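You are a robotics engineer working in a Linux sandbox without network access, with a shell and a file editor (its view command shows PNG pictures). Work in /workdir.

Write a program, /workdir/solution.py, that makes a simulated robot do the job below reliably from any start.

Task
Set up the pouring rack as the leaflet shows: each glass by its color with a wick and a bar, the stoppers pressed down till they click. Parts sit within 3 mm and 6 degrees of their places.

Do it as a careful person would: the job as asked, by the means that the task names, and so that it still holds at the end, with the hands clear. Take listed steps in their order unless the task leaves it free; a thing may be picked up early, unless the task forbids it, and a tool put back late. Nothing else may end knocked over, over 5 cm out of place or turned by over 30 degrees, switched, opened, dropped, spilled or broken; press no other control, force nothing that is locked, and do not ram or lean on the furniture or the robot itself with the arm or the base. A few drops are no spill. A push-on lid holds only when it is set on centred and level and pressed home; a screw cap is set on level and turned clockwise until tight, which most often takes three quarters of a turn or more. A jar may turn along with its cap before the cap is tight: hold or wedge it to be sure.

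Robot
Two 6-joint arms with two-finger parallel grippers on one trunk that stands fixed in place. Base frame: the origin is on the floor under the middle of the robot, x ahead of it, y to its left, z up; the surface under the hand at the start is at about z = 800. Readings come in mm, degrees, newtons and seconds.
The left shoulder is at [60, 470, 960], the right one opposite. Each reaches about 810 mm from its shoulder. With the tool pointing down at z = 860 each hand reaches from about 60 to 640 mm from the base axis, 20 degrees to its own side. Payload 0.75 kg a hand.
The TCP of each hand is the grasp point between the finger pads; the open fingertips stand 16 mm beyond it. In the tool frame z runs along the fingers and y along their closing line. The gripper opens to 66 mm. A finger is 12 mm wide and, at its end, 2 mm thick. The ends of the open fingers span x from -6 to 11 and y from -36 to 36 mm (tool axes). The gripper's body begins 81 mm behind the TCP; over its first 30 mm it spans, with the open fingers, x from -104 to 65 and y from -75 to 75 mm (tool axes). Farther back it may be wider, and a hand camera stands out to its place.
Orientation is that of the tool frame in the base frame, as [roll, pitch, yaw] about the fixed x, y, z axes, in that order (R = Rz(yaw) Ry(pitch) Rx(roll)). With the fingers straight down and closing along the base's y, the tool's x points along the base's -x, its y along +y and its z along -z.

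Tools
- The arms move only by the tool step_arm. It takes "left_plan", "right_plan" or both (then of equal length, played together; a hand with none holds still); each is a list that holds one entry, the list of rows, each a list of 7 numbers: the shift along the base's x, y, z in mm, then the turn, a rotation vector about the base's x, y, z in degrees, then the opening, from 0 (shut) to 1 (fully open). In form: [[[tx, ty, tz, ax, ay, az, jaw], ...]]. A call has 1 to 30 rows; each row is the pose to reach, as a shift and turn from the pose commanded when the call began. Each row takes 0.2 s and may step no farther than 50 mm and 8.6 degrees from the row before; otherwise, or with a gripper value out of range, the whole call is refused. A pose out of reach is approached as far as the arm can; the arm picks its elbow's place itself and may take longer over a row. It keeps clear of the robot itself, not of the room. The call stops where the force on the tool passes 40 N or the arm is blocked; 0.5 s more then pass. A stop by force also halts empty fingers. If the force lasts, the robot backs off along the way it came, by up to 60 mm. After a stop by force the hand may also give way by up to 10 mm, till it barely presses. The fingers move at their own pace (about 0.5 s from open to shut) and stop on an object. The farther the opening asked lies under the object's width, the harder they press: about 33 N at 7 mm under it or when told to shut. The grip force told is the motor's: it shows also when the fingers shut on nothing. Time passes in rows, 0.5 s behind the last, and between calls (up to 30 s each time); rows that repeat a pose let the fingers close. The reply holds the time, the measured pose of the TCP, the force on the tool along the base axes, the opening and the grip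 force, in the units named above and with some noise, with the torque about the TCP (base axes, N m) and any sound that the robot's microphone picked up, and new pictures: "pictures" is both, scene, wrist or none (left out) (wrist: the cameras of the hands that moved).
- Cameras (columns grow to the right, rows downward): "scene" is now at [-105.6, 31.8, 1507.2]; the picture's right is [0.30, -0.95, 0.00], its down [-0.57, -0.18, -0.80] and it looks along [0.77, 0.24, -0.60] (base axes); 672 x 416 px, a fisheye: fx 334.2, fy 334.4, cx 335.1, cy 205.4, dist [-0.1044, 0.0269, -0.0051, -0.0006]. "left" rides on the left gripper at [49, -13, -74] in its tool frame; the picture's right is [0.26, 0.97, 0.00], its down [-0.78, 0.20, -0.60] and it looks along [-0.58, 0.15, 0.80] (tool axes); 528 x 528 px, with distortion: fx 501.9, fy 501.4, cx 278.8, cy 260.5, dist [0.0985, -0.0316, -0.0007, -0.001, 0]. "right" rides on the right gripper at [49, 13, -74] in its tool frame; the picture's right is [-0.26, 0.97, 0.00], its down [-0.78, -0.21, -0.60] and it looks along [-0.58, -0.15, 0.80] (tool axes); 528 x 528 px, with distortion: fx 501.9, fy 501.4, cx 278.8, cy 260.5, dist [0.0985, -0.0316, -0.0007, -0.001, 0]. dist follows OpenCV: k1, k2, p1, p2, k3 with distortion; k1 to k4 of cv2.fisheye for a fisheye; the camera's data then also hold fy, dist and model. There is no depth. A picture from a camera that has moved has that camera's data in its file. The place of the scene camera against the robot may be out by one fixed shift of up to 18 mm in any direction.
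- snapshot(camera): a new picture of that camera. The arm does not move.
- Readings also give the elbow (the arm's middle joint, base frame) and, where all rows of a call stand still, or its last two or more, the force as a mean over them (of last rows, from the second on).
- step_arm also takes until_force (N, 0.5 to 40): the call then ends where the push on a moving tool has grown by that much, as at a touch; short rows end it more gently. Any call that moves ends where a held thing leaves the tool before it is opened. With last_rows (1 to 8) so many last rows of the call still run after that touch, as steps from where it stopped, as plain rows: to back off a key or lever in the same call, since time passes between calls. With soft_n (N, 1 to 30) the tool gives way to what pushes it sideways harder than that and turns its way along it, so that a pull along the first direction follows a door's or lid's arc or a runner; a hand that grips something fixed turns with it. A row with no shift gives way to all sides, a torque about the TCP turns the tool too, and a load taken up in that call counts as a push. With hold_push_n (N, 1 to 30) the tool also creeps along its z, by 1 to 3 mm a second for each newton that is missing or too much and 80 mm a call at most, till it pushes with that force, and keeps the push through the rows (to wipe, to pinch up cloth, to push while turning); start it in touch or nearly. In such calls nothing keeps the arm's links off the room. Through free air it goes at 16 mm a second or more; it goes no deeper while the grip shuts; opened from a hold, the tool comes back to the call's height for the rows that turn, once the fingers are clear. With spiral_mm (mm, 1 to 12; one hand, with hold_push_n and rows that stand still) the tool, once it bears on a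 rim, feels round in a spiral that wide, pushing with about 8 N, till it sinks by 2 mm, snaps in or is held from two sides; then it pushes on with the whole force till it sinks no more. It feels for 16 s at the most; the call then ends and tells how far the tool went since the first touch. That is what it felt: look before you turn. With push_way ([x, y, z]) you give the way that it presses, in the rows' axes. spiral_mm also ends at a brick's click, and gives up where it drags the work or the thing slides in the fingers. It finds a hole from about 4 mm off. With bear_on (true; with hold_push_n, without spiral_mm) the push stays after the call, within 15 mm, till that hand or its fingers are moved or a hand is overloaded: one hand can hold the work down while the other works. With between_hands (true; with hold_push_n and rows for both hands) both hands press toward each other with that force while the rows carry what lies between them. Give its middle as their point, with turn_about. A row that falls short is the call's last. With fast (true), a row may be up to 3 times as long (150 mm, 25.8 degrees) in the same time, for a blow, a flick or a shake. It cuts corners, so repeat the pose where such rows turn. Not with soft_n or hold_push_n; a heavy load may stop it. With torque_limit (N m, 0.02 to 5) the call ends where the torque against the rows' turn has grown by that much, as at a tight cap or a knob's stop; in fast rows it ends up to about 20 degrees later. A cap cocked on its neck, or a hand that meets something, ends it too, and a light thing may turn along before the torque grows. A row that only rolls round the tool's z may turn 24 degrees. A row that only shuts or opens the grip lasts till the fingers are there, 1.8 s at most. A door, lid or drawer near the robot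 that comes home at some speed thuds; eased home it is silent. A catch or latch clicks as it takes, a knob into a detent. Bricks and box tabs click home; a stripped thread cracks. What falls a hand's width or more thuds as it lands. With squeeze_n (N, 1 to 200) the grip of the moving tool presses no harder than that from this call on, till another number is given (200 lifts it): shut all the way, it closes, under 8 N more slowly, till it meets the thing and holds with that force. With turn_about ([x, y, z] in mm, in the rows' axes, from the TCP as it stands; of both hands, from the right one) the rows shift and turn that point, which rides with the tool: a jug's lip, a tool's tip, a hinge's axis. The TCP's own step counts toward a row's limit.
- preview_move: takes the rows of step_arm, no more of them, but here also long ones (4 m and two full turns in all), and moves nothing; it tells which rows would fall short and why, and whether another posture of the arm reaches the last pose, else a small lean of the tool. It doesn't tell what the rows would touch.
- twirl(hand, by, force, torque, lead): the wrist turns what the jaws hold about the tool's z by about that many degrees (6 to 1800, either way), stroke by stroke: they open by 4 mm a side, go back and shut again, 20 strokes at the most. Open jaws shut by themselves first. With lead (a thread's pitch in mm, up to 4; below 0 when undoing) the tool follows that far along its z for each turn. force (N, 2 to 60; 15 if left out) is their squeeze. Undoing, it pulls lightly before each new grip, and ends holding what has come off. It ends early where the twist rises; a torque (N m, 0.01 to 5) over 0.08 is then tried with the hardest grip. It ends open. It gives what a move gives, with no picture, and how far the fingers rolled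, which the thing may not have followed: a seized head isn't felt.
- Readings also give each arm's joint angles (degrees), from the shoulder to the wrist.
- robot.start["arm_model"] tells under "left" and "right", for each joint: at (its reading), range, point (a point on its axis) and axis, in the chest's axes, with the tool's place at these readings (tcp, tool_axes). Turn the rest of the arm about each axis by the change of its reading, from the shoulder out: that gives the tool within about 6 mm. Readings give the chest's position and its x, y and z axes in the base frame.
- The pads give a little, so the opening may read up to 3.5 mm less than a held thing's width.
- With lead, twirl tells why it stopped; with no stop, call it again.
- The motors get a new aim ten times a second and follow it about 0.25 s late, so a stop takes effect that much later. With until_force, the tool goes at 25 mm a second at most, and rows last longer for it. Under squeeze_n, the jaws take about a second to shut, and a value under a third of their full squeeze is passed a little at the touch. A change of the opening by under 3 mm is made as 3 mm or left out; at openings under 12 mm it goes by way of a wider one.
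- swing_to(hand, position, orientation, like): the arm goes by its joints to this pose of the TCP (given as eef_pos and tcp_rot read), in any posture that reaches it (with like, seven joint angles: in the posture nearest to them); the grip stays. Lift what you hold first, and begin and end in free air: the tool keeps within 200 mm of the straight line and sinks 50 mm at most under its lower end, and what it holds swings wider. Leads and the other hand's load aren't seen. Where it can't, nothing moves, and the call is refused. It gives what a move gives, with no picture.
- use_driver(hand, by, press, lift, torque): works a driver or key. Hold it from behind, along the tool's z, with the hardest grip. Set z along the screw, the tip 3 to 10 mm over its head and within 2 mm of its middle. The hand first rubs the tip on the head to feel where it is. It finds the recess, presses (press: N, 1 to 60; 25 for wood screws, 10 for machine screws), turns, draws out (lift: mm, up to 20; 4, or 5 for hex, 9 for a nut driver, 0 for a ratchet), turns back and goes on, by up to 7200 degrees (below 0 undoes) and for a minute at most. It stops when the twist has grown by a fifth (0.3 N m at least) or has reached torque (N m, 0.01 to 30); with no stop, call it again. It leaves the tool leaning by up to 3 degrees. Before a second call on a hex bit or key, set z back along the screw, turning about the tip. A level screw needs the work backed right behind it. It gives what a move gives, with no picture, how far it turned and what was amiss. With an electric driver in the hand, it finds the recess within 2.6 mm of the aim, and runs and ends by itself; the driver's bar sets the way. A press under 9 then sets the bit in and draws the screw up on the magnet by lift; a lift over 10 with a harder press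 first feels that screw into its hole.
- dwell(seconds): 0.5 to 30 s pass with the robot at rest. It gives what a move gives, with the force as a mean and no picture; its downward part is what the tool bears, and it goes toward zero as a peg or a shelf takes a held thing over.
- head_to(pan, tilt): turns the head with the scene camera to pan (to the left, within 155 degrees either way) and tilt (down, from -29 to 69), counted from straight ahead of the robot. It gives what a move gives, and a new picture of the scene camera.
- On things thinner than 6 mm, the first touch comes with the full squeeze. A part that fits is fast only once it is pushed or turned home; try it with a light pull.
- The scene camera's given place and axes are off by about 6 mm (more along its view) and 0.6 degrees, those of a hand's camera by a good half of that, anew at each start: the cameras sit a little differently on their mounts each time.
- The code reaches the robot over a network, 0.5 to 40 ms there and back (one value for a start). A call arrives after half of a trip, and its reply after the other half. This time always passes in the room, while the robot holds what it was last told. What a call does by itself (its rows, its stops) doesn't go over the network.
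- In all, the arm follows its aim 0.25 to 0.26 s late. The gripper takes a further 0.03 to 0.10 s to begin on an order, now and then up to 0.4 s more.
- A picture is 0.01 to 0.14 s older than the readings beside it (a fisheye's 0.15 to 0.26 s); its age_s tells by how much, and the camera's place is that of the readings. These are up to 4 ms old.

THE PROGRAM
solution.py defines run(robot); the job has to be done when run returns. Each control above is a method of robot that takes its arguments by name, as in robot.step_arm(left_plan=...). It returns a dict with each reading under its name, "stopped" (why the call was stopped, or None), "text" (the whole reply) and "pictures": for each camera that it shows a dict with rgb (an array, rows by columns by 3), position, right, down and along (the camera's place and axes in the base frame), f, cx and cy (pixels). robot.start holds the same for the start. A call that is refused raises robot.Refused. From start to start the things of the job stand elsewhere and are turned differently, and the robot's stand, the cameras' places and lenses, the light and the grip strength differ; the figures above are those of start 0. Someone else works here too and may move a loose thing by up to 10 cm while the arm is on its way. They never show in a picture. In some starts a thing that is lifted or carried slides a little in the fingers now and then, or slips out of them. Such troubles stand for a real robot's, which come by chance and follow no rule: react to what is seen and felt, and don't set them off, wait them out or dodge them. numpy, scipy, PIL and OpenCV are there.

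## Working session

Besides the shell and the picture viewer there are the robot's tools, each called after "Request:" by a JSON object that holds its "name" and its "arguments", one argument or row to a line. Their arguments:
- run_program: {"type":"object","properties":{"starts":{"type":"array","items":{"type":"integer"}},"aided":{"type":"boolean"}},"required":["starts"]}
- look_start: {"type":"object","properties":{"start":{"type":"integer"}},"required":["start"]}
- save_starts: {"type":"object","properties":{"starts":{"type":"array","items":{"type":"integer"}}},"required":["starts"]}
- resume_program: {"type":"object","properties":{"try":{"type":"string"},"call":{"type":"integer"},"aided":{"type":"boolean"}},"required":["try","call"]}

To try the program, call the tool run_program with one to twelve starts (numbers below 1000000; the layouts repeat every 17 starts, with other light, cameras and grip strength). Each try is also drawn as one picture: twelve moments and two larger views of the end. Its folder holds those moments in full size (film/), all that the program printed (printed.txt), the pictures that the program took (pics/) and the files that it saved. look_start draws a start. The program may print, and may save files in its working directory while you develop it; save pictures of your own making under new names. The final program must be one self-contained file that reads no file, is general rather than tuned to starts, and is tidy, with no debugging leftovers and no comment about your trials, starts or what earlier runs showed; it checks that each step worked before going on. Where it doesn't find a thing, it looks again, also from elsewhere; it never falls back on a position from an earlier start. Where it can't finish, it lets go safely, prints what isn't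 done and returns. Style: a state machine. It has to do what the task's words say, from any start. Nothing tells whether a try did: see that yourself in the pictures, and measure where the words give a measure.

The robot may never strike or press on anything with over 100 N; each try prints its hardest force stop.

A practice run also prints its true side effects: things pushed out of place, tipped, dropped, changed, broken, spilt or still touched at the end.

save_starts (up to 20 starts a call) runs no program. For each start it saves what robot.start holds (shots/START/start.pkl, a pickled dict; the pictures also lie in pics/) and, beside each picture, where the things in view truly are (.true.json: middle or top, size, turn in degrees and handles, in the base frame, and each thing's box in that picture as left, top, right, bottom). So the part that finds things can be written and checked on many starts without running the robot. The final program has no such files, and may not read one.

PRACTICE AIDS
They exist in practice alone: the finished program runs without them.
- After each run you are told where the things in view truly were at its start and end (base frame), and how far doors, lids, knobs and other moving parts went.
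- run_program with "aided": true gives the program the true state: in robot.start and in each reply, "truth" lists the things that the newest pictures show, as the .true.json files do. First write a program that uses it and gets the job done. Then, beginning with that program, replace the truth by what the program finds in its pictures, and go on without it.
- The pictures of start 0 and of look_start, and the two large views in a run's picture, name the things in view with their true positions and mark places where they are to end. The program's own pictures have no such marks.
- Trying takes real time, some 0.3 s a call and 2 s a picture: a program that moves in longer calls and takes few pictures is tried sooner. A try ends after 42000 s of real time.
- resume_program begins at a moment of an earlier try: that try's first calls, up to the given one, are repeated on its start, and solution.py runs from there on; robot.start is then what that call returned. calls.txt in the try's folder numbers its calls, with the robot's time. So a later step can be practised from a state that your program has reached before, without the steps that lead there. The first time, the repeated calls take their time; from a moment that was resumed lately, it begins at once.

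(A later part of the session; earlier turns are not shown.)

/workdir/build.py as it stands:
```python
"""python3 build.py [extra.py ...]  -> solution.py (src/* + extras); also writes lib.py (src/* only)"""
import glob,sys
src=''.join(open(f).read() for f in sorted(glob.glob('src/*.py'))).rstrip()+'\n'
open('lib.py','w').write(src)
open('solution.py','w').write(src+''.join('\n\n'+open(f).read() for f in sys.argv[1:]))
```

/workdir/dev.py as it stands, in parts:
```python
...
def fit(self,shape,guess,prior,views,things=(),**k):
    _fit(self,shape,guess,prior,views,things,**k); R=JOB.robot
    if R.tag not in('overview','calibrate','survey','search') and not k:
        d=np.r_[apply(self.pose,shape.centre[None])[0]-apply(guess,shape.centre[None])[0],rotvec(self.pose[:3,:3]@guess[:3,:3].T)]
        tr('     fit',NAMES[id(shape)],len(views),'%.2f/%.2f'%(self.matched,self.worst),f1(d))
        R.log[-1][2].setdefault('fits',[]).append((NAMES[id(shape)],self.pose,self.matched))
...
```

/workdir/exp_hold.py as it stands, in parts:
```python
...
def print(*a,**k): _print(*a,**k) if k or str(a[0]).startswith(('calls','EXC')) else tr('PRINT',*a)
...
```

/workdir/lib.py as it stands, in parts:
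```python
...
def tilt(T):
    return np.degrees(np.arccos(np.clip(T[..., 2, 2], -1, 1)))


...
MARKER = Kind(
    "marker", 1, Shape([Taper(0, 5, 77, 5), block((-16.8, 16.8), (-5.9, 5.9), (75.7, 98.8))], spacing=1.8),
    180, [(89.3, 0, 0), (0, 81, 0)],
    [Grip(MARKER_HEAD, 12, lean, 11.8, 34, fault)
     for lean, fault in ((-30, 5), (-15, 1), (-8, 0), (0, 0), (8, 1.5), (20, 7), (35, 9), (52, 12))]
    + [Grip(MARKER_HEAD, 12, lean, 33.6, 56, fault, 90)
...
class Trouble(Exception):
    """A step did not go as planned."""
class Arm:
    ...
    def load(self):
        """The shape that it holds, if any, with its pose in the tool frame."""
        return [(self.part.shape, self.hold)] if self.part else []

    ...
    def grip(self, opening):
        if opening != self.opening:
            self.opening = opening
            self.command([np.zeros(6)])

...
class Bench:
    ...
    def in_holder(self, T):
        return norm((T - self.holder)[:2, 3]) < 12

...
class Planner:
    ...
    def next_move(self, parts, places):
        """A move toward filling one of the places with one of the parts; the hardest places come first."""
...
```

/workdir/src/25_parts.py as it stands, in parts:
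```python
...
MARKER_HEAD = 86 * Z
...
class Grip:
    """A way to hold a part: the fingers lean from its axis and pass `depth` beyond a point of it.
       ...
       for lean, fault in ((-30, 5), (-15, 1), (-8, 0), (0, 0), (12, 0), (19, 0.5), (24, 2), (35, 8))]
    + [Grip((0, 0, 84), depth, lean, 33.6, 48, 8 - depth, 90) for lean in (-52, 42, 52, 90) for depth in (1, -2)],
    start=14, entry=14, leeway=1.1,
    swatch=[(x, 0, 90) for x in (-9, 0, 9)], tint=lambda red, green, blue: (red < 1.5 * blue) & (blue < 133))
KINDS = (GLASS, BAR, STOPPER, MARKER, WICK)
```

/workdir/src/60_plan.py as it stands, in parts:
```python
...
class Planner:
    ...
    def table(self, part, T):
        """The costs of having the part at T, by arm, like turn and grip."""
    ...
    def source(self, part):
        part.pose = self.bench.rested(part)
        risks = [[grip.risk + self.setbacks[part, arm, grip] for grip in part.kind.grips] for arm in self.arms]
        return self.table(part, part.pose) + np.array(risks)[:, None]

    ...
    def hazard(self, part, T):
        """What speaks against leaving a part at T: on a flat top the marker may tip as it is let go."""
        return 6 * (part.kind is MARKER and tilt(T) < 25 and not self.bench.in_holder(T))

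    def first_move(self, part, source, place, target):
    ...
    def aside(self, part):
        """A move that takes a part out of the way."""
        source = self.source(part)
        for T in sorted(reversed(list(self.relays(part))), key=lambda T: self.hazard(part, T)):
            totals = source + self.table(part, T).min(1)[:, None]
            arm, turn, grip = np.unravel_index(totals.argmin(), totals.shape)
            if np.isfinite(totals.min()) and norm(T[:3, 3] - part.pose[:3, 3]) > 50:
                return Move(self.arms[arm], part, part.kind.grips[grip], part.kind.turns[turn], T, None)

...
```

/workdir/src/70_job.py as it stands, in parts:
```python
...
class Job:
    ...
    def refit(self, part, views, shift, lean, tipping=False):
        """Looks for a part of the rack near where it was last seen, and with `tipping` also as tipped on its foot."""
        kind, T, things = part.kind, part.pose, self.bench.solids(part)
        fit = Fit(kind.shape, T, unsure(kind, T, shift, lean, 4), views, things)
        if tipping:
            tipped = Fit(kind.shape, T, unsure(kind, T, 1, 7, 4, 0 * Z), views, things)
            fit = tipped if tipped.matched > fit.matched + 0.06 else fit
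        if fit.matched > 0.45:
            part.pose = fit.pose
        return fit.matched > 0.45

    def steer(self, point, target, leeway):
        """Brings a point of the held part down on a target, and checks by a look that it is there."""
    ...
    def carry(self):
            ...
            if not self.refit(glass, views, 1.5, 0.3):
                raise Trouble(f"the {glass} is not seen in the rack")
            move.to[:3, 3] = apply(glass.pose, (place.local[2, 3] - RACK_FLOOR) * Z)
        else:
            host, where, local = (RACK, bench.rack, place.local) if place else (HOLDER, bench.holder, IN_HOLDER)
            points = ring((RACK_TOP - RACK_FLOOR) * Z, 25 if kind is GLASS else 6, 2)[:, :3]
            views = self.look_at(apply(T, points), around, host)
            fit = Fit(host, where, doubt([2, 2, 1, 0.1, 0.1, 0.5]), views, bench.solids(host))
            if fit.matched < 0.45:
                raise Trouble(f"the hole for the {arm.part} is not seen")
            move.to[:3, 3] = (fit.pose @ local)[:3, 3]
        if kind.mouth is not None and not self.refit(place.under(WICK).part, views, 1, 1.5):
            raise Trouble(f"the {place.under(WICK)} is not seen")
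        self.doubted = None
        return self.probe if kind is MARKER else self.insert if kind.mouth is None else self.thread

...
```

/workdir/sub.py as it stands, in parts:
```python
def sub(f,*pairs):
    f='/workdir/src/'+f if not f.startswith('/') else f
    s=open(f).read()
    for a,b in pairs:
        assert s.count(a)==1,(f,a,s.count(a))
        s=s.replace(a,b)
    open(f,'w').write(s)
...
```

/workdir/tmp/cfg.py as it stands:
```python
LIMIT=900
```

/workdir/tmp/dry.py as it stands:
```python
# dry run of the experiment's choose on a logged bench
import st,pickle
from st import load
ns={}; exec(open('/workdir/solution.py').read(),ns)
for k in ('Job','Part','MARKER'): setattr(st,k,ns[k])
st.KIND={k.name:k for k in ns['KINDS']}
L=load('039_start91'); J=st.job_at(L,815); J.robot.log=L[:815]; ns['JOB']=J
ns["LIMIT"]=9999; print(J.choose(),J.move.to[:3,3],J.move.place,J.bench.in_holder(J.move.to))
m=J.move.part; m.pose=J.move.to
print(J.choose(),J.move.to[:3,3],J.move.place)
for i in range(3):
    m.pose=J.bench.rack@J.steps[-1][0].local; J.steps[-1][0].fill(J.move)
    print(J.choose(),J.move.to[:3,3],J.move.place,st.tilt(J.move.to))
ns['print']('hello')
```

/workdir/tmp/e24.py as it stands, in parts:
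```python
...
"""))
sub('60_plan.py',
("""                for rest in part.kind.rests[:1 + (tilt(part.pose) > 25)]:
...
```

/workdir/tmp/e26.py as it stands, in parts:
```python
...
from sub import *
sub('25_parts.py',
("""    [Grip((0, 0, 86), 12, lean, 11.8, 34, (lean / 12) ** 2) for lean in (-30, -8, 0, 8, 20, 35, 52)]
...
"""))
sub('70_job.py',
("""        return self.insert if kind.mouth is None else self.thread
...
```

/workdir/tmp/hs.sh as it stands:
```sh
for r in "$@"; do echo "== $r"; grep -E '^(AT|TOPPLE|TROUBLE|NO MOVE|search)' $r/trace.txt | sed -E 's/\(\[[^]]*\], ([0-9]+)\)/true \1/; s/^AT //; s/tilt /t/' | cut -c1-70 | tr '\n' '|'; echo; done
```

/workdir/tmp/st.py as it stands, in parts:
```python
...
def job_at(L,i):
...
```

Request:
{"name": "run_program", "arguments": {
  "starts": [140,142,143,146,147],
  "aided": true
}}

```text
start 140: the program ran to its end; ended at 439 s after 240 calls; force stops 0; side effects: none; picture: runs/048_start140/film.png
truly, at the start (base frame, mm): pouring rack middle [430.0, -130.0, 814.0], turned -90.0 degrees; pink votive glass middle [491.0, 39.0, 841.0], turned -77.0 degrees; votive wick middle [357.0, 277.0, 857.0], turned -87.0 degrees; wick bar middle [474.0, -272.0, 811.0], turned -52.0 degrees; teal votive glass middle [502.0, 310.0, 841.0], turned 89.0 degrees; votive wick middle [361.0, 199.0, 857.0], turned -87.0 degrees; wick bar middle [475.0, -355.0, 814.0], turned 0.0 degrees; yellow votive glass middle [459.0, 126.0, 841.0], turned -87.0 degrees; votive wick middle [364.0, 121.0, 857.0], turned -87.0 degrees; wick bar middle [511.0, -424.0, 814.0], turned 137.0 degrees; purple votive glass middle [451.0, 220.0, 841.0], turned -106.0 degrees; votive wick middle [368.0, 43.0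, 857.0], turned -87.0 degrees; wick bar middle [475.0, -475.0, 814.0], turned 0.0 degrees; scent marker middle [389.0, -431.0, 857.0], turned -38.0 degrees; glass board middle [412.0, 162.0, 804.0], turned -87.0 degrees; self-inking stamp middle [600.0, 20.0, 835.0], turned -90.0 degrees
truly, at the end (base frame, mm): pouring rack middle [430.0, -130.0, 814.0], turned -90.0 degrees; pink votive glass middle [491.0, 39.0, 841.0], turned -77.0 degrees; votive wick middle [357.0, 277.0, 857.0], turned -87.0 degrees; wick bar middle [474.0, -272.0, 811.0], turned -52.0 degrees; teal votive glass middle [502.0, 310.0, 841.0], turned 89.0 degrees; votive wick middle [361.0, 199.0, 857.0], turned -87.0 degrees; wick bar middle [475.0, -355.0, 814.0], turned 0.0 degrees; yellow votive glass middle [459.0, 126.0, 841.0], turned -87.0 degrees; votive wick middle [364.0, 121.0, 857.0], turned -87.0 degrees; wick bar middle [523.0, -419.0, 810.0], turned 164.0 degrees; purple votive glass middle [451.0, 220.0, 841.0], turned -106.0 degrees; votive wick middle [368.0, 43.0, 857.0], turned -87.0 degrees; wick bar middle [474.0, -475.0, 814.0], turned -1.0 degrees; scent marker middle [479.0, -444.0, 821.0], turned -29.0 degrees; leaflet middle [658.0, -390.0, 933.0], turned -90.0 degrees; bar board middle [429.0, -420.0, 810.0], turned -90.0 degrees
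calls 241 cpu 807 MB 199

start 142: the program ran to its end; ended at 1221 s after 640 calls; force stops 0; side effects: none; picture: runs/048_start142/film.png
truly, at the start (base frame, mm): pouring rack middle [420.0, -74.0, 814.0], turned 7.0 degrees; pink votive glass middle [481.0, 104.0, 841.0], turned 177.0 degrees; votive wick middle [354.0, 335.0, 857.0], turned -88.0 degrees; wick bar middle [487.0, -213.0, 814.0], turned -10.0 degrees; teal votive glass middle [495.0, 348.0, 841.0], turned 151.0 degrees; votive wick middle [357.0, 257.0, 857.0], turned -88.0 degrees; wick bar middle [509.0, -312.0, 811.0], turned -167.0 degrees; yellow votive glass middle [455.0, 183.0, 841.0], turned -88.0 degrees; votive wick middle [360.0, 179.0, 857.0], turned -88.0 degrees; wick bar middle [472.0, -356.0, 814.0], turned -1.0 degrees; purple votive glass middle [452.0, 261.0, 841.0], turned -88.0 degrees; votive wick middle [364.0, 102.0, 857.0], turned -88.0 degrees; wick bar middle [423.0, -431.0, 814.0], turned -118.0 degrees; scent marker middle [329.0, -327.0, 857.0], turned 64.0 degrees; wick stopper middle [305.0, -241.0, 807.0], turned -147.0 degrees; wick stopper middle [343.0, -280.0, 815.0], turned 42.0 degrees
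truly, at the end (base frame, mm): pouring rack middle [420.0, -74.0, 814.0], turned 7.0 degrees; pink votive glass middle [481.0, 104.0, 841.0], turned 177.0 degrees; votive wick middle [354.0, 335.0, 857.0], turned -88.0 degrees; wick bar middle [486.0, -213.0, 814.0], turned -10.0 degrees; teal votive glass middle [495.0, 348.0, 841.0], turned 151.0 degrees; votive wick middle [357.0, 257.0, 857.0], turned -88.0 degrees; wick bar middle [508.0, -312.0, 811.0], turned -168.0 degrees; yellow votive glass middle [455.0, 183.0, 841.0], turned -88.0 degrees; votive wick middle [360.0, 179.0, 857.0], turned -88.0 degrees; wick bar middle [470.0, -356.0, 814.0], turned -1.0 degrees; purple votive glass middle [452.0, 261.0, 841.0], turned -88.0 degrees; votive wick middle [364.0, 102.0, 857.0], turned -88.0 degrees; wick bar middle [421.0, -430.0, 814.0], turned -118.0 degrees; scent marker middle [464.0, -215.0, 829.0], turned 144.0 degrees; wick stopper middle [342.0, -279.0, 815.0], turned 42.0 degrees; wick stopper middle [373.0, -412.0, 815.0], turned 36.0 degrees
calls 641 cpu 302 MB 203

start 143: the program ran to its end; ended at 1582 s after 907 calls; force stops 0; side effects: none; picture: runs/048_start143/film.png
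truly, at the start (base frame, mm): pouring rack middle [435.0, -131.0, 814.0], turned -91.0 degrees; pink votive glass middle [519.0, 66.0, 841.0], turned 165.0 degrees; votive wick middle [358.0, 313.0, 857.0], turned -84.0 degrees; wick bar middle [475.0, -295.0, 814.0], turned 0.0 degrees; teal votive glass middle [436.0, 325.0, 841.0], turned 56.0 degrees; votive wick middle [366.0, 235.0, 857.0], turned -84.0 degrees; wick bar middle [475.0, -355.0, 814.0], turned 0.0 degrees; yellow votive glass middle [456.0, 147.0, 841.0], turned 170.0 degrees; votive wick middle [375.0, 158.0, 857.0], turned -84.0 degrees; wick bar middle [457.0, -440.0, 814.0], turned 73.0 degrees; purple votive glass middle [460.0, 246.0, 841.0], turned -84.0 degrees; votive wick middle [383.0, 80.0, 857.0], turned -84.0 degrees; wick bar middle [533.0, -515.0, 811.0], turned -77.0 degrees; scent marker middle [414.0, -549.0, 857.0], turned -127.0 degrees; wick stopper middle [357.0, -248.0, 807.0], turned -169.0 degrees; wick stopper middle [399.0, -361.0, 815.0], turned 57.0 degrees
truly, at the end (base frame, mm): pouring rack middle [435.0, -131.0, 814.0], turned -91.0 degrees; pink votive glass middle [519.0, 66.0, 841.0], turned 165.0 degrees; votive wick middle [358.0, 313.0, 857.0], turned -84.0 degrees; wick bar middle [473.0, -295.0, 814.0], turned -2.0 degrees; teal votive glass middle [436.0, 325.0, 841.0], turned 56.0 degrees; votive wick middle [366.0, 235.0, 857.0], turned -84.0 degrees; wick bar middle [471.0, -355.0, 814.0], turned -2.0 degrees; yellow votive glass middle [456.0, 147.0, 841.0], turned 170.0 degrees; votive wick middle [375.0, 158.0, 857.0], turned -84.0 degrees; wick bar middle [451.0, -439.0, 814.0], turned 72.0 degrees; purple votive glass middle [460.0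, 246.0, 841.0], turned -84.0 degrees; votive wick middle [383.0, 80.0, 857.0], turned -84.0 degrees; wick bar middle [527.0, -516.0, 810.0], turned -72.0 degrees; scent marker middle [436.0, -130.0, 866.0], turned -91.0 degrees; open ink pad middle [605.0, -90.0, 807.0], turned -90.0 degrees; self-inking stamp middle [600.0, 20.0, 835.0], turned -90.0 degrees
calls 908 cpu 397 MB 223

start 146: the program ran to its end; ended at 2056 s after 962 calls; force stops 0; side effects: pour sign on the floor; picture: runs/048_start146/film.png
truly, at the start (base frame, mm): pouring rack middle [434.0, -18.0, 814.0], turned -86.0 degrees; pink votive glass middle [433.0, 167.0, 841.0], turned -102.0 degrees; votive wick middle [375.0, 412.0, 857.0], turned -94.0 degrees; wick bar middle [515.0, -202.0, 814.0], turned -125.0 degrees; teal votive glass middle [516.0, 414.0, 841.0], turned -154.0 degrees; votive wick middle [369.0, 335.0, 857.0], turned -94.0 degrees; wick bar middle [475.0, -255.0, 814.0], turned 0.0 degrees; yellow votive glass middle [489.0, 258.0, 841.0], turned -12.0 degrees; votive wick middle [363.0, 257.0, 857.0], turned -94.0 degrees; wick bar middle [475.0, -315.0, 814.0], turned 0.0 degrees; purple votive glass middle [464.0, 328.0, 841.0], turned -94.0 degrees; votive wick middle [358.0, 179.0, 857.0], turned -94.0 degrees; wick bar middle [511.0, -365.0, 814.0], turned -31.0 degrees; scent marker middle [446.0, -185.0, 857.0], turned -96.0 degrees; wick stopper middle [358.0, -148.0, 807.0], turned 90.0 degrees; wick stopper middle [391.0, -245.0, 815.0], turned 42.0 degrees
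truly, at the end (base frame, mm): pouring rack middle [435.0, -18.0, 814.0], turned -86.0 degrees; pink votive glass middle [433.0, 167.0, 841.0], turned -102.0 degrees; votive wick middle [375.0, 412.0, 857.0], turned -94.0 degrees; wick bar middle [514.0, -202.0, 814.0], turned -126.0 degrees; teal votive glass middle [517.0, 414.0, 841.0], turned -154.0 degrees; votive wick middle [369.0, 335.0, 857.0], turned -94.0 degrees; yellow votive glass middle [489.0, 258.0, 841.0], turned -12.0 degrees; votive wick middle [363.0, 257.0, 857.0], turned -94.0 degrees; purple votive glass middle [464.0, 328.0, 841.0], turned -94.0 degrees; votive wick middle [358.0, 179.0, 857.0], turned -94.0 degrees; wick bar middle [509.0, -365.0, 814.0], turned -31.0 degrees; glass board middle [416.0, 292.0, 804.0], turned -94.0 degrees; self-inking stamp middle [600.0, 120.0, 835.0], turned -90.0 degrees; open ink pad middle [605.0, 10.0, 807.0], turned -90.0 degrees; rubber stamp middle [600.0, 200.0, 834.0], turned -90.0 degrees; bar board middle [429.0, -320.0, 810.0], turned -90.0 degrees
calls 963 cpu 1507 MB 233

start 147: the program ran to its end; ended at 1299 s after 865 calls; force stops 0; side effects: none; picture: runs/048_start147/film.png
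truly, at the start (base frame, mm): pouring rack middle [401.0, -38.0, 814.0], turned -93.0 degrees; pink votive glass middle [479.0, 115.0, 841.0], turned 13.0 degrees; votive wick middle [367.0, 358.0, 857.0], turned -86.0 degrees; wick bar middle [484.0, -201.0, 814.0], turned -1.0 degrees; teal votive glass middle [433.0, 393.0, 841.0], turned -17.0 degrees; votive wick middle [372.0, 281.0, 857.0], turned -86.0 degrees; wick bar middle [458.0, -279.0, 814.0], turned -8.0 degrees; yellow votive glass middle [473.0, 210.0, 841.0], turned -86.0 degrees; votive wick middle [378.0, 203.0, 857.0], turned -86.0 degrees; wick bar middle [482.0, -321.0, 814.0], turned -1.0 degrees; purple votive glass middle [461.0, 281.0, 841.0], turned -76.0 degrees; votive wick middle [384.0, 125.0, 857.0], turned -86.0 degrees; wick bar middle [480.0, -381.0, 814.0], turned -1.0 degrees; scent marker middle [321.0, -271.0, 849.0], turned 126.0 degrees; wick stopper middle [345.0, -222.0, 815.0], turned 70.0 degrees; wick stopper middle [320.0, -317.0, 807.0], turned -169.0 degrees
truly, at the end (base frame, mm): pouring rack middle [401.0, -38.0, 814.0], turned -93.0 degrees; pink votive glass middle [479.0, 115.0, 841.0], turned 13.0 degrees; votive wick middle [367.0, 358.0, 857.0], turned -86.0 degrees; wick bar middle [483.0, -202.0, 814.0], turned -3.0 degrees; teal votive glass middle [433.0, 393.0, 841.0], turned -17.0 degrees; votive wick middle [372.0, 281.0, 857.0], turned -86.0 degrees; wick bar middle [453.0, -292.0, 816.0], turned -6.0 degrees; yellow votive glass middle [473.0, 210.0, 841.0], turned -86.0 degrees; votive wick middle [378.0, 203.0, 857.0], turned -86.0 degrees; wick bar middle [476.0, -322.0, 814.0], turned -3.0 degrees; purple votive glass middle [461.0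, 281.0, 841.0], turned -76.0 degrees; votive wick middle [384.0, 125.0, 857.0], turned -86.0 degrees; wick bar middle [473.0, -382.0, 814.0], turned -3.0 degrees; scent marker middle [424.0, -257.0, 814.0], turned -56.0 degrees; wick stopper middle [343.0, -220.0, 815.0], turned 68.0 degrees; wick stopper middle [320.0, -317.0, 807.0], turned -169.0 degrees
calls 866 cpu 824 MB 181
```

```bash
cd /workdir && bash tmp/hs.sh runs/048*
```

```text
== runs/048_start140
flat 116  t0 true 0|holder 148  t0 true 0|rack 194 done t1 true 0|TOPPLE|flat 220  t7 true 81|search@224|lying 241  t80 true 81|NO MOVE|
== runs/048_start142
flat 114  t0 true 0|holder 154  t0 true 0|rack 233 done t1 true 1|TOPPLE|flat 258  t9 true 89|search@262|lying 278  t89 true 89|lying 303  t89 true 89|holder 336  t0 true 1|rack 386 done t2 true 0|TOPPLE|flat 410  t7 true 107|search@416|
== runs/048_start143
flat 117  t0 true 0|TROUBLE probe 206 the marker does not go into its hole|holder 226  t0 true 15|rack 271 done t0 true 0|TOPPLE|flat 296  t7 true 89|search@300|lying 315  t90 true 89|lying 342  t89 true 89|holder 375  t1 true 0|rack 412 done t1 true 1|TOPPLE|flat 438  t7 true 85|search@442|lying 457  t86 true 85|lying 487  t89 true 89|holder 521  t0 true 0|rack 558 done t1 true 0|holder 590  t0 true 0|rack 635 done t0 true 1|TOPPLE|flat 660  t7 true 98|lying 665  t99 true 98|holder 700  t0 true 0|rack 756 done t0 true 0|TOPPLE|flat 781  t7 true 90|search@789|lying 807  t90 true 90|lying 833  t89 true 89|holder 866  t0 true 0|
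== runs/048_start146
flat 112  t0 true 0|holder 146  t0 true 1|rack 197 done t1 true 0|TOPPLE|flat 226  t7 true 89|search@230|lying 245  t89 true 89|lying 270  t89 true 89|TROUBLE carry 291 the hole for the marker is not seen|TROUBLE carry 297 the hole for the marker is not seen|TROUBLE carry 303 the hole for the marker is not seen|TROUBLE carry 309 the hole for the marker is not seen|flat 321  t1 true 91|search@326|lying 367  t91 true 91|lying 392  t89 true 89|TROUBLE seat 417 the marker stops 7 mm above its place|lying 429  t90 true 89|lying 453  t89 true 89|TROUBLE seat 478 the marker stops 7 mm above its place|lying 490  t90 true 89|lying 514  t89 true 89|lying 538  t90 true 89|lying 566  t90 true 94|rack 610 done t0 true 1|TOPPLE|flat 638  t7 true 95|search@644|lying 658  t96 true 95|TROUBLE carry 676 the hole for the marker is not seen|TROUBLE carry 682 the hole for the marker is not seen|flat 694  t0 true 89|search@699|lying 770  t90 true 89|search@776|
== runs/048_start147
flat 112  t1 true 0|holder 145  t0 true 0|rack 184 done t0 true 0|holder 220  t0 true 0|rack 264 done t1 true 1|holder 317  t0 true 0|rack 356 done t1 true 1|holder 388  t0 true 0|rack 427 done t1 true 1|holder 459  t0 true 1|rack 497 done t1 true 1|holder 529  t0 true 1|rack 572 done t1 true 0|holder 607  t0 true 0|rack 647 done t1 true 1|holder 691  t0 true 1|rack 730 done t1 true 1|TROUBLE carry 751 the hole for the marker is not seen|TROUBLE carry 757 the hole for the marker is not seen|TROUBLE carry 763 the hole for the marker is not seen|TROUBLE carry 769 the hole for the marker is not seen|flat 780  t1 true 0|flat 806  t1 true 1|flat 812  t2 true 0|flat 836  t1 true 0|flat 861  t0 true 89|lying 866  t88 true 89|NO MOVE|
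```

```bash
cd /workdir; sed -n '/^AT flat 117/,/^AT rack 271/p' runs/048_start143/trace.txt | grep -v -E 'fit (bar|stopper)|close_in' | cut -c1-100 | head -62; echo; sed -n '/^AT lying 270/,/^AT flat 321/p' runs/048_start146/trace.txt | grep -v -E 'fit (bar|stopper)' | cut -c1-110 | head -22; grep "fit holder" runs/048_start147/trace.txt | cut -c1-70 | tail -6
```

```text
AT flat 117  tilt 0 ([414.0, -549.0, 857.0], 0)
locate@116 marker right w12 lean -30 from [ 413. -559.  858.] tilt 0.0 to [ 484. -556.  809.]
     fit marker 1 0.95/0.95 [0.7 0.8 -0.4 0.2 -0.6 -0.7]
pick@122
     fit marker 1 0.93/0.93 [0.1 0.3 -0.4 -0.5 0.5 -0.7]
   hold@132 [0.3 0.2 0.1 0.3 0.6 -0.1] w 10.9 
carry@132
   hold@135 [0.4 0.2 0.0 0.3 0.7 -0.1] w 10.9 
   hold@137 [0.4 0.2 0.0 0.2 0.8 -0.1] w 10.9 
     fit holder 2 1.00/1.00 [0.6 -0.5 -0.2 0.0 0.0 0.0]
probe@137
   hold@143 [0.4 0.1 0.1 0.3 0.6 -0.1] w 10.9 
   lower off [-1.3 0.5 -2.6] dF 5.7
   lower off [-1.0 -0.3 -10.6] dF 0.0
   hold@151 [0.3 0.1 -0.0 0.3 0.8 -0.1] w 10.9 
   lower off [-1.4 -0.3 -2.7] dF 4.7
   lower off [-0.7 -0.6 -10.7] dF 0.0
   hold@159 [0.2 0.0 -0.1 0.3 1.0 -0.3] w 10.9 
   hold@164 [0.2 0.0 -0.1 0.3 1.0 -0.2] w 10.9 
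   lower off [-2.2 0.4 -3.4] dF 6.4
   lower off [-1.9 -0.5 -11.4] dF 0.0
   hold@172 [-0.1 0.0 -0.1 0.3 0.7 -0.3] w 10.9 
   lower off [-1.6 0.7 -3.1] dF 5.1
   lower off [-1.0 0.3 -11.1] dF 0.0
   hold@180 [-0.2 -0.0 -0.2 0.3 1.1 -0.3] w 10.9 
   lower off [-1.0 0.2 -3.5] dF 4.1
   lower off [0.3 -0.8 -11.5] dF 0.0
   hold@188 [-0.2 -0.0 -0.2 0.3 1.1 -0.3] w 10.9 
   lower off [-0.3 0.2 -3.5] dF 4.6
   lower off [0.4 -0.8 -11.5] dF 0.0
   hold@196 [-0.2 0.0 -0.1 0.3 1.0 -0.3] w 10.9 
   lower off [-1.6 0.3 -3.9] dF 5.1
   lower off [-2.0 0.8 -11.9] dF 0.0
   hold@204 [-0.2 0.0 -0.1 0.3 1.0 -0.3] w 10.9 
   lower off [-2.2 0.3 -3.6] dF 5.0
   lower off [0.2 -2.3 -11.6] dF 0.0
TROUBLE probe 206 the marker does not go into its hole
PRINT probe: the marker does not go into its hole
recover@206
   hold@208 [-0.3 -0.1 -0.2 0.3 1.0 -0.4] w 10.9 
carry@208
   hold@210 [-0.3 -0.1 -0.2 0.3 1.1 -0.4] w 10.9 
   hold@212 [-0.3 -0.1 -0.2 0.3 1.1 -0.4] w 10.9 
     fit holder 2 0.98/0.96 [-3.0 -1.2 -0.6 0.0 -0.0 -0.2]
probe@212
   hold@218 [-0.3 -0.0 -0.2 0.3 1.2 -0.3] w 10.9 
   lower off [-0.3 -0.2 -0.6] dF 0.3
   lower off [-0.2 0.2 0.0] dF 0.9
seat@223
release@223
AT holder 226  tilt 0 ([491.0, -552.0, 857.0], 15)
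locate@225 marker right w12 lean -8 from [ 481. -558.  858.] tilt 0.0 to marker
     fit marker 2 0.50/0.46 [2.3 0.8 -5.3 -3.8 1.3 1.1]
pick@230
     fit marker 1 0.64/0.64 [-1.5 1.6 -1.4 -1.1 -0.0 -6.0]
   hold@240 [-19.0 0.1 4.4 -0.4 15.2 0.1] w 10.9 SLIDE
carry@240
   hold@243 [-19.0 0.1 4.4 -0.3 15.2 0.1] w 10.9 
   hold@245 [-19.0 0.1 4.4 -0.3 15.1 0.1] w 10.9 
     fit rack 2 0.99/0.98 [-0.4 0.2 -0.5 0.0 0.0 0.1]
probe@245
   hold@251 [-19.0 0.1 4.4 -0.3 15.2 0.0] w 10.9 

AT lying 270  tilt 89 ([401.0, -394.0, 814.0], 89)
locate@269 marker right w34 lean -52 from [ 389. -390.  814.] tilt 89.0 to [ 473. -442.  808.]
     fit marker 2 0.76/0.71 [-0.4 -0.5 -0.8 0.9 -1.6 0.9]
pick@276
     fit marker 1 0.82/0.82 [-0.2 0.3 0.7 -0.3 0.7 0.1]
   close_in off [-0.9 0.8 0.1] rot [0.0 -0.2 -0.8] F 1.47 q [-5. 35. 93. 22. 81. 31.]
   hold@286 [0.7 -0.0 0.4 0.2 0.4 -0.2] w 32.7 
carry@286
   hold@289 [1.3 -0.0 0.2 0.2 -0.3 -0.1] w 32.7 
   hold@291 [1.3 -0.0 0.2 0.1 -0.2 -0.1] w 32.7 
     fit holder 2 0.00/0.00 [0.0 0.0 0.0 0.0 0.0 0.0]
TROUBLE carry 291 the hole for the marker is not seen
PRINT carry: the hole for the marker is not seen
recover@291
   hold@293 [1.3 -0.0 0.3 0.1 -0.6 -0.1] w 32.7 
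carry@293
   hold@295 [1.3 -0.0 0.3 0.1 -0.4 -0.1] w 32.7 
   hold@297 [1.3 -0.0 0.2 0.1 -0.4 -0.1] w 32.7 
     fit holder 2 0.00/0.00 [0.0 0.0 0.0 0.0 0.0 0.0]
TROUBLE carry 297 the hole for the marker is not seen
PRINT carry: the hole for the marker is not seen
recover@297
     fit holder 2 0.89/0.86 [-7.2 -1.5 -0.4 -0.0 -0.0 -0.9]
     fit holder 2 0.93/0.91 [-7.6 -1.9 0.4 0.0 -0.0 -0.7]
     fit holder 2 0.29/0.29 [0.7 -2.2 -0.9 -0.0 0.0 -0.4]
     fit holder 2 0.31/0.31 [0.1 -2.2 0.2 0.0 0.0 -0.3]
     fit holder 2 0.33/0.31 [1.2 -2.4 -0.3 0.0 0.0 -0.5]
     fit holder 2 0.34/0.32 [0.1 -2.3 -0.1 0.0 0.0 -0.5]
```

```bash
cd /workdir/tmp && export OMP_NUM_THREADS=1 OPENBLAS_NUM_THREADS=1 && cat > q.py <<'E'
from st import *
L=load('048_start143')
for i in (116,122,137,143,145,151,153,159,172,188,204,206,212,218,223,226,375,521):
    t=L[i][2].get('truth',[])
    print(i,L[i][3],[(x['name'].split()[-1],x['centre'],x['tilt']) for x in t if 'marker' in x['name'] or 'board' in x['name'] or 'bar' in x['name'] and x['centre'][1]<-400])
E
python3 q.py | cut -c1-200; python3 v.py 048_start143 134-143 4 330
```

```text
116 survey [('bar', [457.0, -440.0, 814.0], 0), ('bar', [533.0, -515.0, 811.0], 10), ('marker', [414.0, -549.0, 857.0], 0)]
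122 locate [('bar', [457.0, -440.0, 814.0], 0), ('bar', [533.0, -515.0, 811.0], 10), ('marker', [414.0, -549.0, 857.0], 0), ('board', [430.0, -420.0, 810.0], 0)]
137 carry [('bar', [457.0, -440.0, 814.0], 0), ('bar', [533.0, -515.0, 811.0], 10), ('marker', [441.0, -502.0, 897.0], 0), ('board', [430.0, -420.0, 810.0], 0)]
143 probe [('bar', [457.0, -440.0, 814.0], 0), ('bar', [533.0, -515.0, 811.0], 10), ('marker', [486.0, -546.0, 871.0], 1), ('board', [430.0, -420.0, 810.0], 0)]
145 probe [('bar', [457.0, -440.0, 814.0], 0), ('bar', [533.0, -515.0, 811.0], 10), ('marker', [486.0, -546.0, 869.0], 1), ('board', [430.0, -420.0, 810.0], 0)]
151 probe [('bar', [456.0, -440.0, 814.0], 0), ('bar', [533.0, -515.0, 811.0], 9), ('marker', [485.0, -546.0, 872.0], 0), ('board', [429.0, -420.0, 810.0], 0)]
153 probe [('bar', [456.0, -440.0, 814.0], 0), ('bar', [533.0, -515.0, 811.0], 9), ('marker', [486.0, -546.0, 869.0], 0), ('board', [429.0, -420.0, 810.0], 0)]
159 probe [('bar', [456.0, -440.0, 814.0], 0), ('bar', [532.0, -516.0, 811.0], 9), ('marker', [485.0, -547.0, 872.0], 0), ('board', [429.0, -420.0, 810.0], 0)]
172 probe [('bar', [456.0, -440.0, 814.0], 0), ('bar', [532.0, -516.0, 811.0], 9), ('marker', [485.0, -546.0, 872.0], 1), ('board', [429.0, -420.0, 810.0], 0)]
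188 probe [('bar', [454.0, -440.0, 814.0], 0), ('bar', [531.0, -516.0, 811.0], 8), ('marker', [484.0, -546.0, 872.0], 1), ('board', [428.0, -420.0, 810.0], 0)]
204 probe [('bar', [455.0, -440.0, 814.0], 0), ('bar', [531.0, -516.0, 811.0], 8), ('marker', [483.0, -543.0, 872.0], 2), ('board', [428.0, -420.0, 810.0], 0)]
206 probe [('bar', [455.0, -440.0, 814.0], 0), ('bar', [531.0, -516.0, 811.0], 8), ('marker', [484.0, -543.0, 869.0], 1), ('board', [428.0, -420.0, 810.0], 0)]
212 carry [('bar', [455.0, -440.0, 814.0], 0), ('bar', [531.0, -516.0, 811.0], 8), ('marker', [440.0, -502.0, 897.0], 2), ('board', [428.0, -420.0, 810.0], 0)]
218 probe [('bar', [455.0, -440.0, 814.0], 0), ('bar', [531.0, -516.0, 811.0], 8), ('marker', [482.0, -545.0, 872.0], 2), ('board', [428.0, -420.0, 810.0], 0)]
223 probe [('bar', [455.0, -440.0, 814.0], 0), ('bar', [531.0, -516.0, 811.0], 8), ('marker', [481.0, -546.0, 858.0], 2), ('board', [428.0, -420.0, 810.0], 0)]
226 locate [('bar', [455.0, -440.0, 814.0], 0), ('bar', [531.0, -516.0, 811.0], 8), ('marker', [491.0, -552.0, 857.0], 15), ('board', [428.0, -420.0, 810.0], 0)]
375 locate [('bar', [453.0, -440.0, 814.0], 0), ('bar', [530.0, -516.0, 810.0], 8), ('marker', [480.0, -546.0, 858.0], 0), ('board', [427.0, -420.0, 810.0], 0)]
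521 locate [('bar', [453.0, -440.0, 814.0], 0), ('bar', [530.0, -516.0, 810.0], 8), ('marker', [478.0, -546.0, 858.0], 0), ('board', [426.0, -419.0, 810.0], 0)]
```

View /workdir/tmp/a.png

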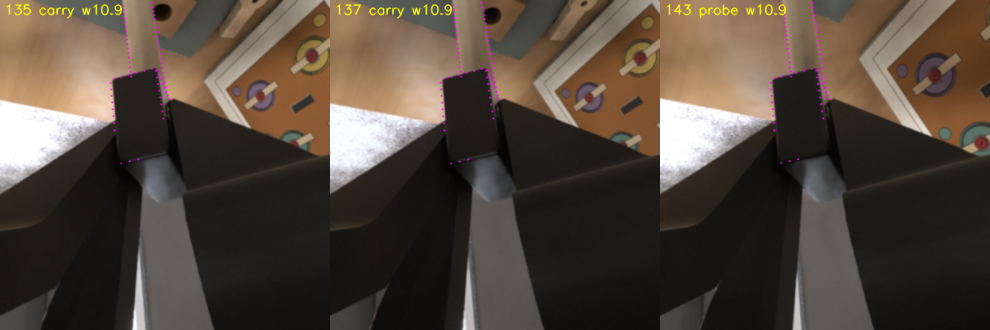

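```bash
cd /workdir && python3 - <<'E'
from sub import *
sub('60_plan.py',
("""        \"\"\"What speaks against leaving a part at T: on a flat top the marker may tip as it is let go.\"\"\"
        return 6 * (part.kind is MARKER and tilt(T) < 25 and not self.bench.in_holder(T))
""","""        \"\"\"What speaks against each grip for leaving a part at T. On a flat top the marker may tip as it is let go.\"\"\"
        if part.kind is not MARKER or tilt(T) > 25:
            return np.zeros(len(part.kind.grips))
        return np.array([grip.fault / 3 for grip in MARKER.grips]) + 6 * (not self.bench.in_holder(T))
"""),
("""key=lambda T: self.hazard(part, T)):
            totals = source + self.table(part, T).min(1)[:, None]
""","""key=lambda T: self.hazard(part, T).min()):
            totals = source + self.table(part, T).min(1)[:, None] + self.hazard(part, T)
"""))
sub('70_job.py',
("""            if fit.matched < 0.45:
                raise Trouble(f"the hole for the {arm.part} is not seen")
            move.to[:3, 3] = (fit.pose @ local)[:3, 3]
""","""            if fit.matched > 0.45:
                move.to[:3, 3] = (fit.pose @ local)[:3, 3]
            elif place:
                raise Trouble("the rack is not seen")
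"""))
E
python3 build.py; cd tmp; export OMP_NUM_THREADS=1 OPENBLAS_NUM_THREADS=1; cat > as.py <<'E'
from st import *
import time
for run,i in (('048_start143',116),('037_start78',908),('037_start79',850),('039_start91',815),('048_start140',241)):
    L=load(run); J=job_at(L,i); b=J.bench; pl=J.planner; m=[p for p in b.parts if p.kind is MARKER][0]; t=time.time()
    mv=pl.aside(m); print(run,mv and (mv.to[:3,3].round(),bool(b.in_holder(mv.to)),mv.grip.width,mv.grip.fault),'%.0fs'%(time.time()-t))
print(m.centre,tilt(m.pose),pl.source(m)[1].min(0).round(1))
E
python3 as.py; python3 v.py 048_start140 236-241 3 330;  grep -A3 "lying 241" ../runs/048_start140/trace.txt; sed -n '/^search@416/,$p' ../runs/048_start142/trace.txt | head
```

```text
048_start143 (array([ 484., -556.,  809.]), True, 11.8, 0) 0s
037_start78 (array([ 500., -441.,  809.]), True, 33.6, 0) 0s
037_start79 (array([ 509., -437.,  808.]), True, 11.8, 0) 0s
039_start91 (array([ 492., -485.,  808.]), True, 11.8, 0) 0s
048_start140 None 34s
[ 491.98 -449.74  821.3 ] 79.52321195246692 [inf inf inf inf inf inf inf inf inf inf inf inf inf inf inf inf inf inf inf inf inf inf inf inf]
AT lying 241  tilt 80 ([479.0, -444.0, 821.0], 81)
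NO MOVE
PRINT Not done: glass of the teal seat, glass of the pink seat, glass of the purple seat, glass of the yellow seat, wick of the teal seat, wick of the pink seat, wick of the purple seat, wick of the yellow seat, bar of the teal seat, bar of the pink seat, bar of the purple seat, bar of the yellow seat, stopper of the teal seat, stopper of the pink seat, stopper of the purple seat, stopper of the yellow seat, marker
search@416
   cpu 177
PRINT Not done: glass of the teal seat, glass of the pink seat, glass of the purple seat, glass of the yellow seat, wick of the teal seat, wick of the pink seat, wick of the purple seat, wick of the yellow seat, bar of the teal seat, bar of the pink seat, bar of the purple seat, bar of the yellow seat, stopper of the teal seat, stopper of the pink seat, stopper of the purple seat, stopper of the yellow seat, markerTraceback (most recent call last):
  File "/workdir/tmp/v.py", line 10, in <module>
    n,kw,r,t=L[i]
             ~^^^
IndexError: list index out of range
```

View /workdir/tmp/a.png

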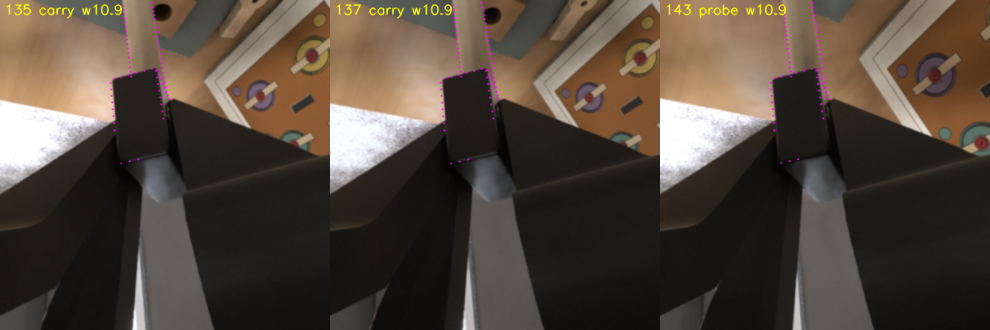

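```bash
cd /workdir && python3 - <<'E'
from sub import *
sub('25_parts.py',
("""for lean in (-52, 42, 52, 90) for depth in (1, -2)],
""","""for lean in (-52, 42, 52, 90) for depth in (1, -2)]
    + [Grip(MARKER_HEAD, 6, lean, 11.8, 24, 14) for lean in (-81, -55, 81, 110)],
"""))
E
python3 build.py; cd tmp; export OMP_NUM_THREADS=1 OPENBLAS_NUM_THREADS=1; cat > as.py <<'E'
from st import *
import time
for run,i in (('048_start140',240),('048_start147',865)):
    L=load(run); J=job_at(L,i); b=J.bench; pl=J.planner; m=[p for p in b.parts if p.kind is MARKER][0]; t=time.time()
    print(m.centre,tilt(m.pose),pl.source(m)[1].min(0).round(1))
    for k in range(3):
        mv=pl.next_move([m],J.steps[-1]); print(run,mv and (mv.to[:3,3].round(),tilt(mv.to).round(),bool(b.in_holder(mv.to)),mv.grip.width,mv.grip.fault),'%.0fs'%(time.time()-t))
        if not mv or mv.place: break
        m.pose=mv.to
E
python3 as.py
```

```text
[ 491.98 -449.74  820.3 ] 79.52321195246692 [inf inf inf inf inf inf inf inf inf inf inf inf inf inf inf inf inf inf inf inf inf inf inf inf 1.5 inf 1.5 inf]
048_start140 (array([ 410., -511.,  813.]), np.float64(81.0), False, 11.8, 14) 45s
048_start140 (array([ 498., -551.,  809.]), np.float64(0.0), True, 11.8, 5) 90s
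048_start140 (array([ 441., -137.,  816.]), np.float64(0.0), False, 11.8, 0) 91s
[ 304.84 -118.86  814.45] 88.47392394160555 [inf inf inf inf inf inf inf inf inf inf inf inf inf inf inf inf inf inf inf inf inf inf inf inf 1.  inf 1.  1.1]
048_start147 (array([ 420., -391.,  813.]), np.float64(81.0), False, 11.8, 14) 42s
048_start147 (array([ 484., -434.,  808.]), np.float64(0.0), True, 11.8, 5) 85s
048_start147 (array([399., -22., 816.]), np.float64(0.0), False, 11.8, 0) 85s
```

```bash
cd /workdir; cp -r src tmp/src_049; echo "LIMIT=700" > tmp/cfg.py && python3 build.py rec.py dev.py tmp/cfg.py exp_hold.py; cd tmp;  export OMP_NUM_THREADS=1 OPENBLAS_NUM_THREADS=1; python3 dry.py 2>&1 | sed 's/<bound method//; s/of <.*>>//' | cut -c1-200
```

```text
 traced.<locals>.g  [ 491.6  -485.03  808.31] None True
 traced.<locals>.g  [428.88 -72.06 816.  ] marker
 traced.<locals>.g  [ 480. -420.  808.] None 7.000000000000024
 traced.<locals>.g  [ 470. -360.  808.] None 7.000000000000129
 traced.<locals>.g  [ 491.6  -485.03  808.31] None 0.058684151424360335
```

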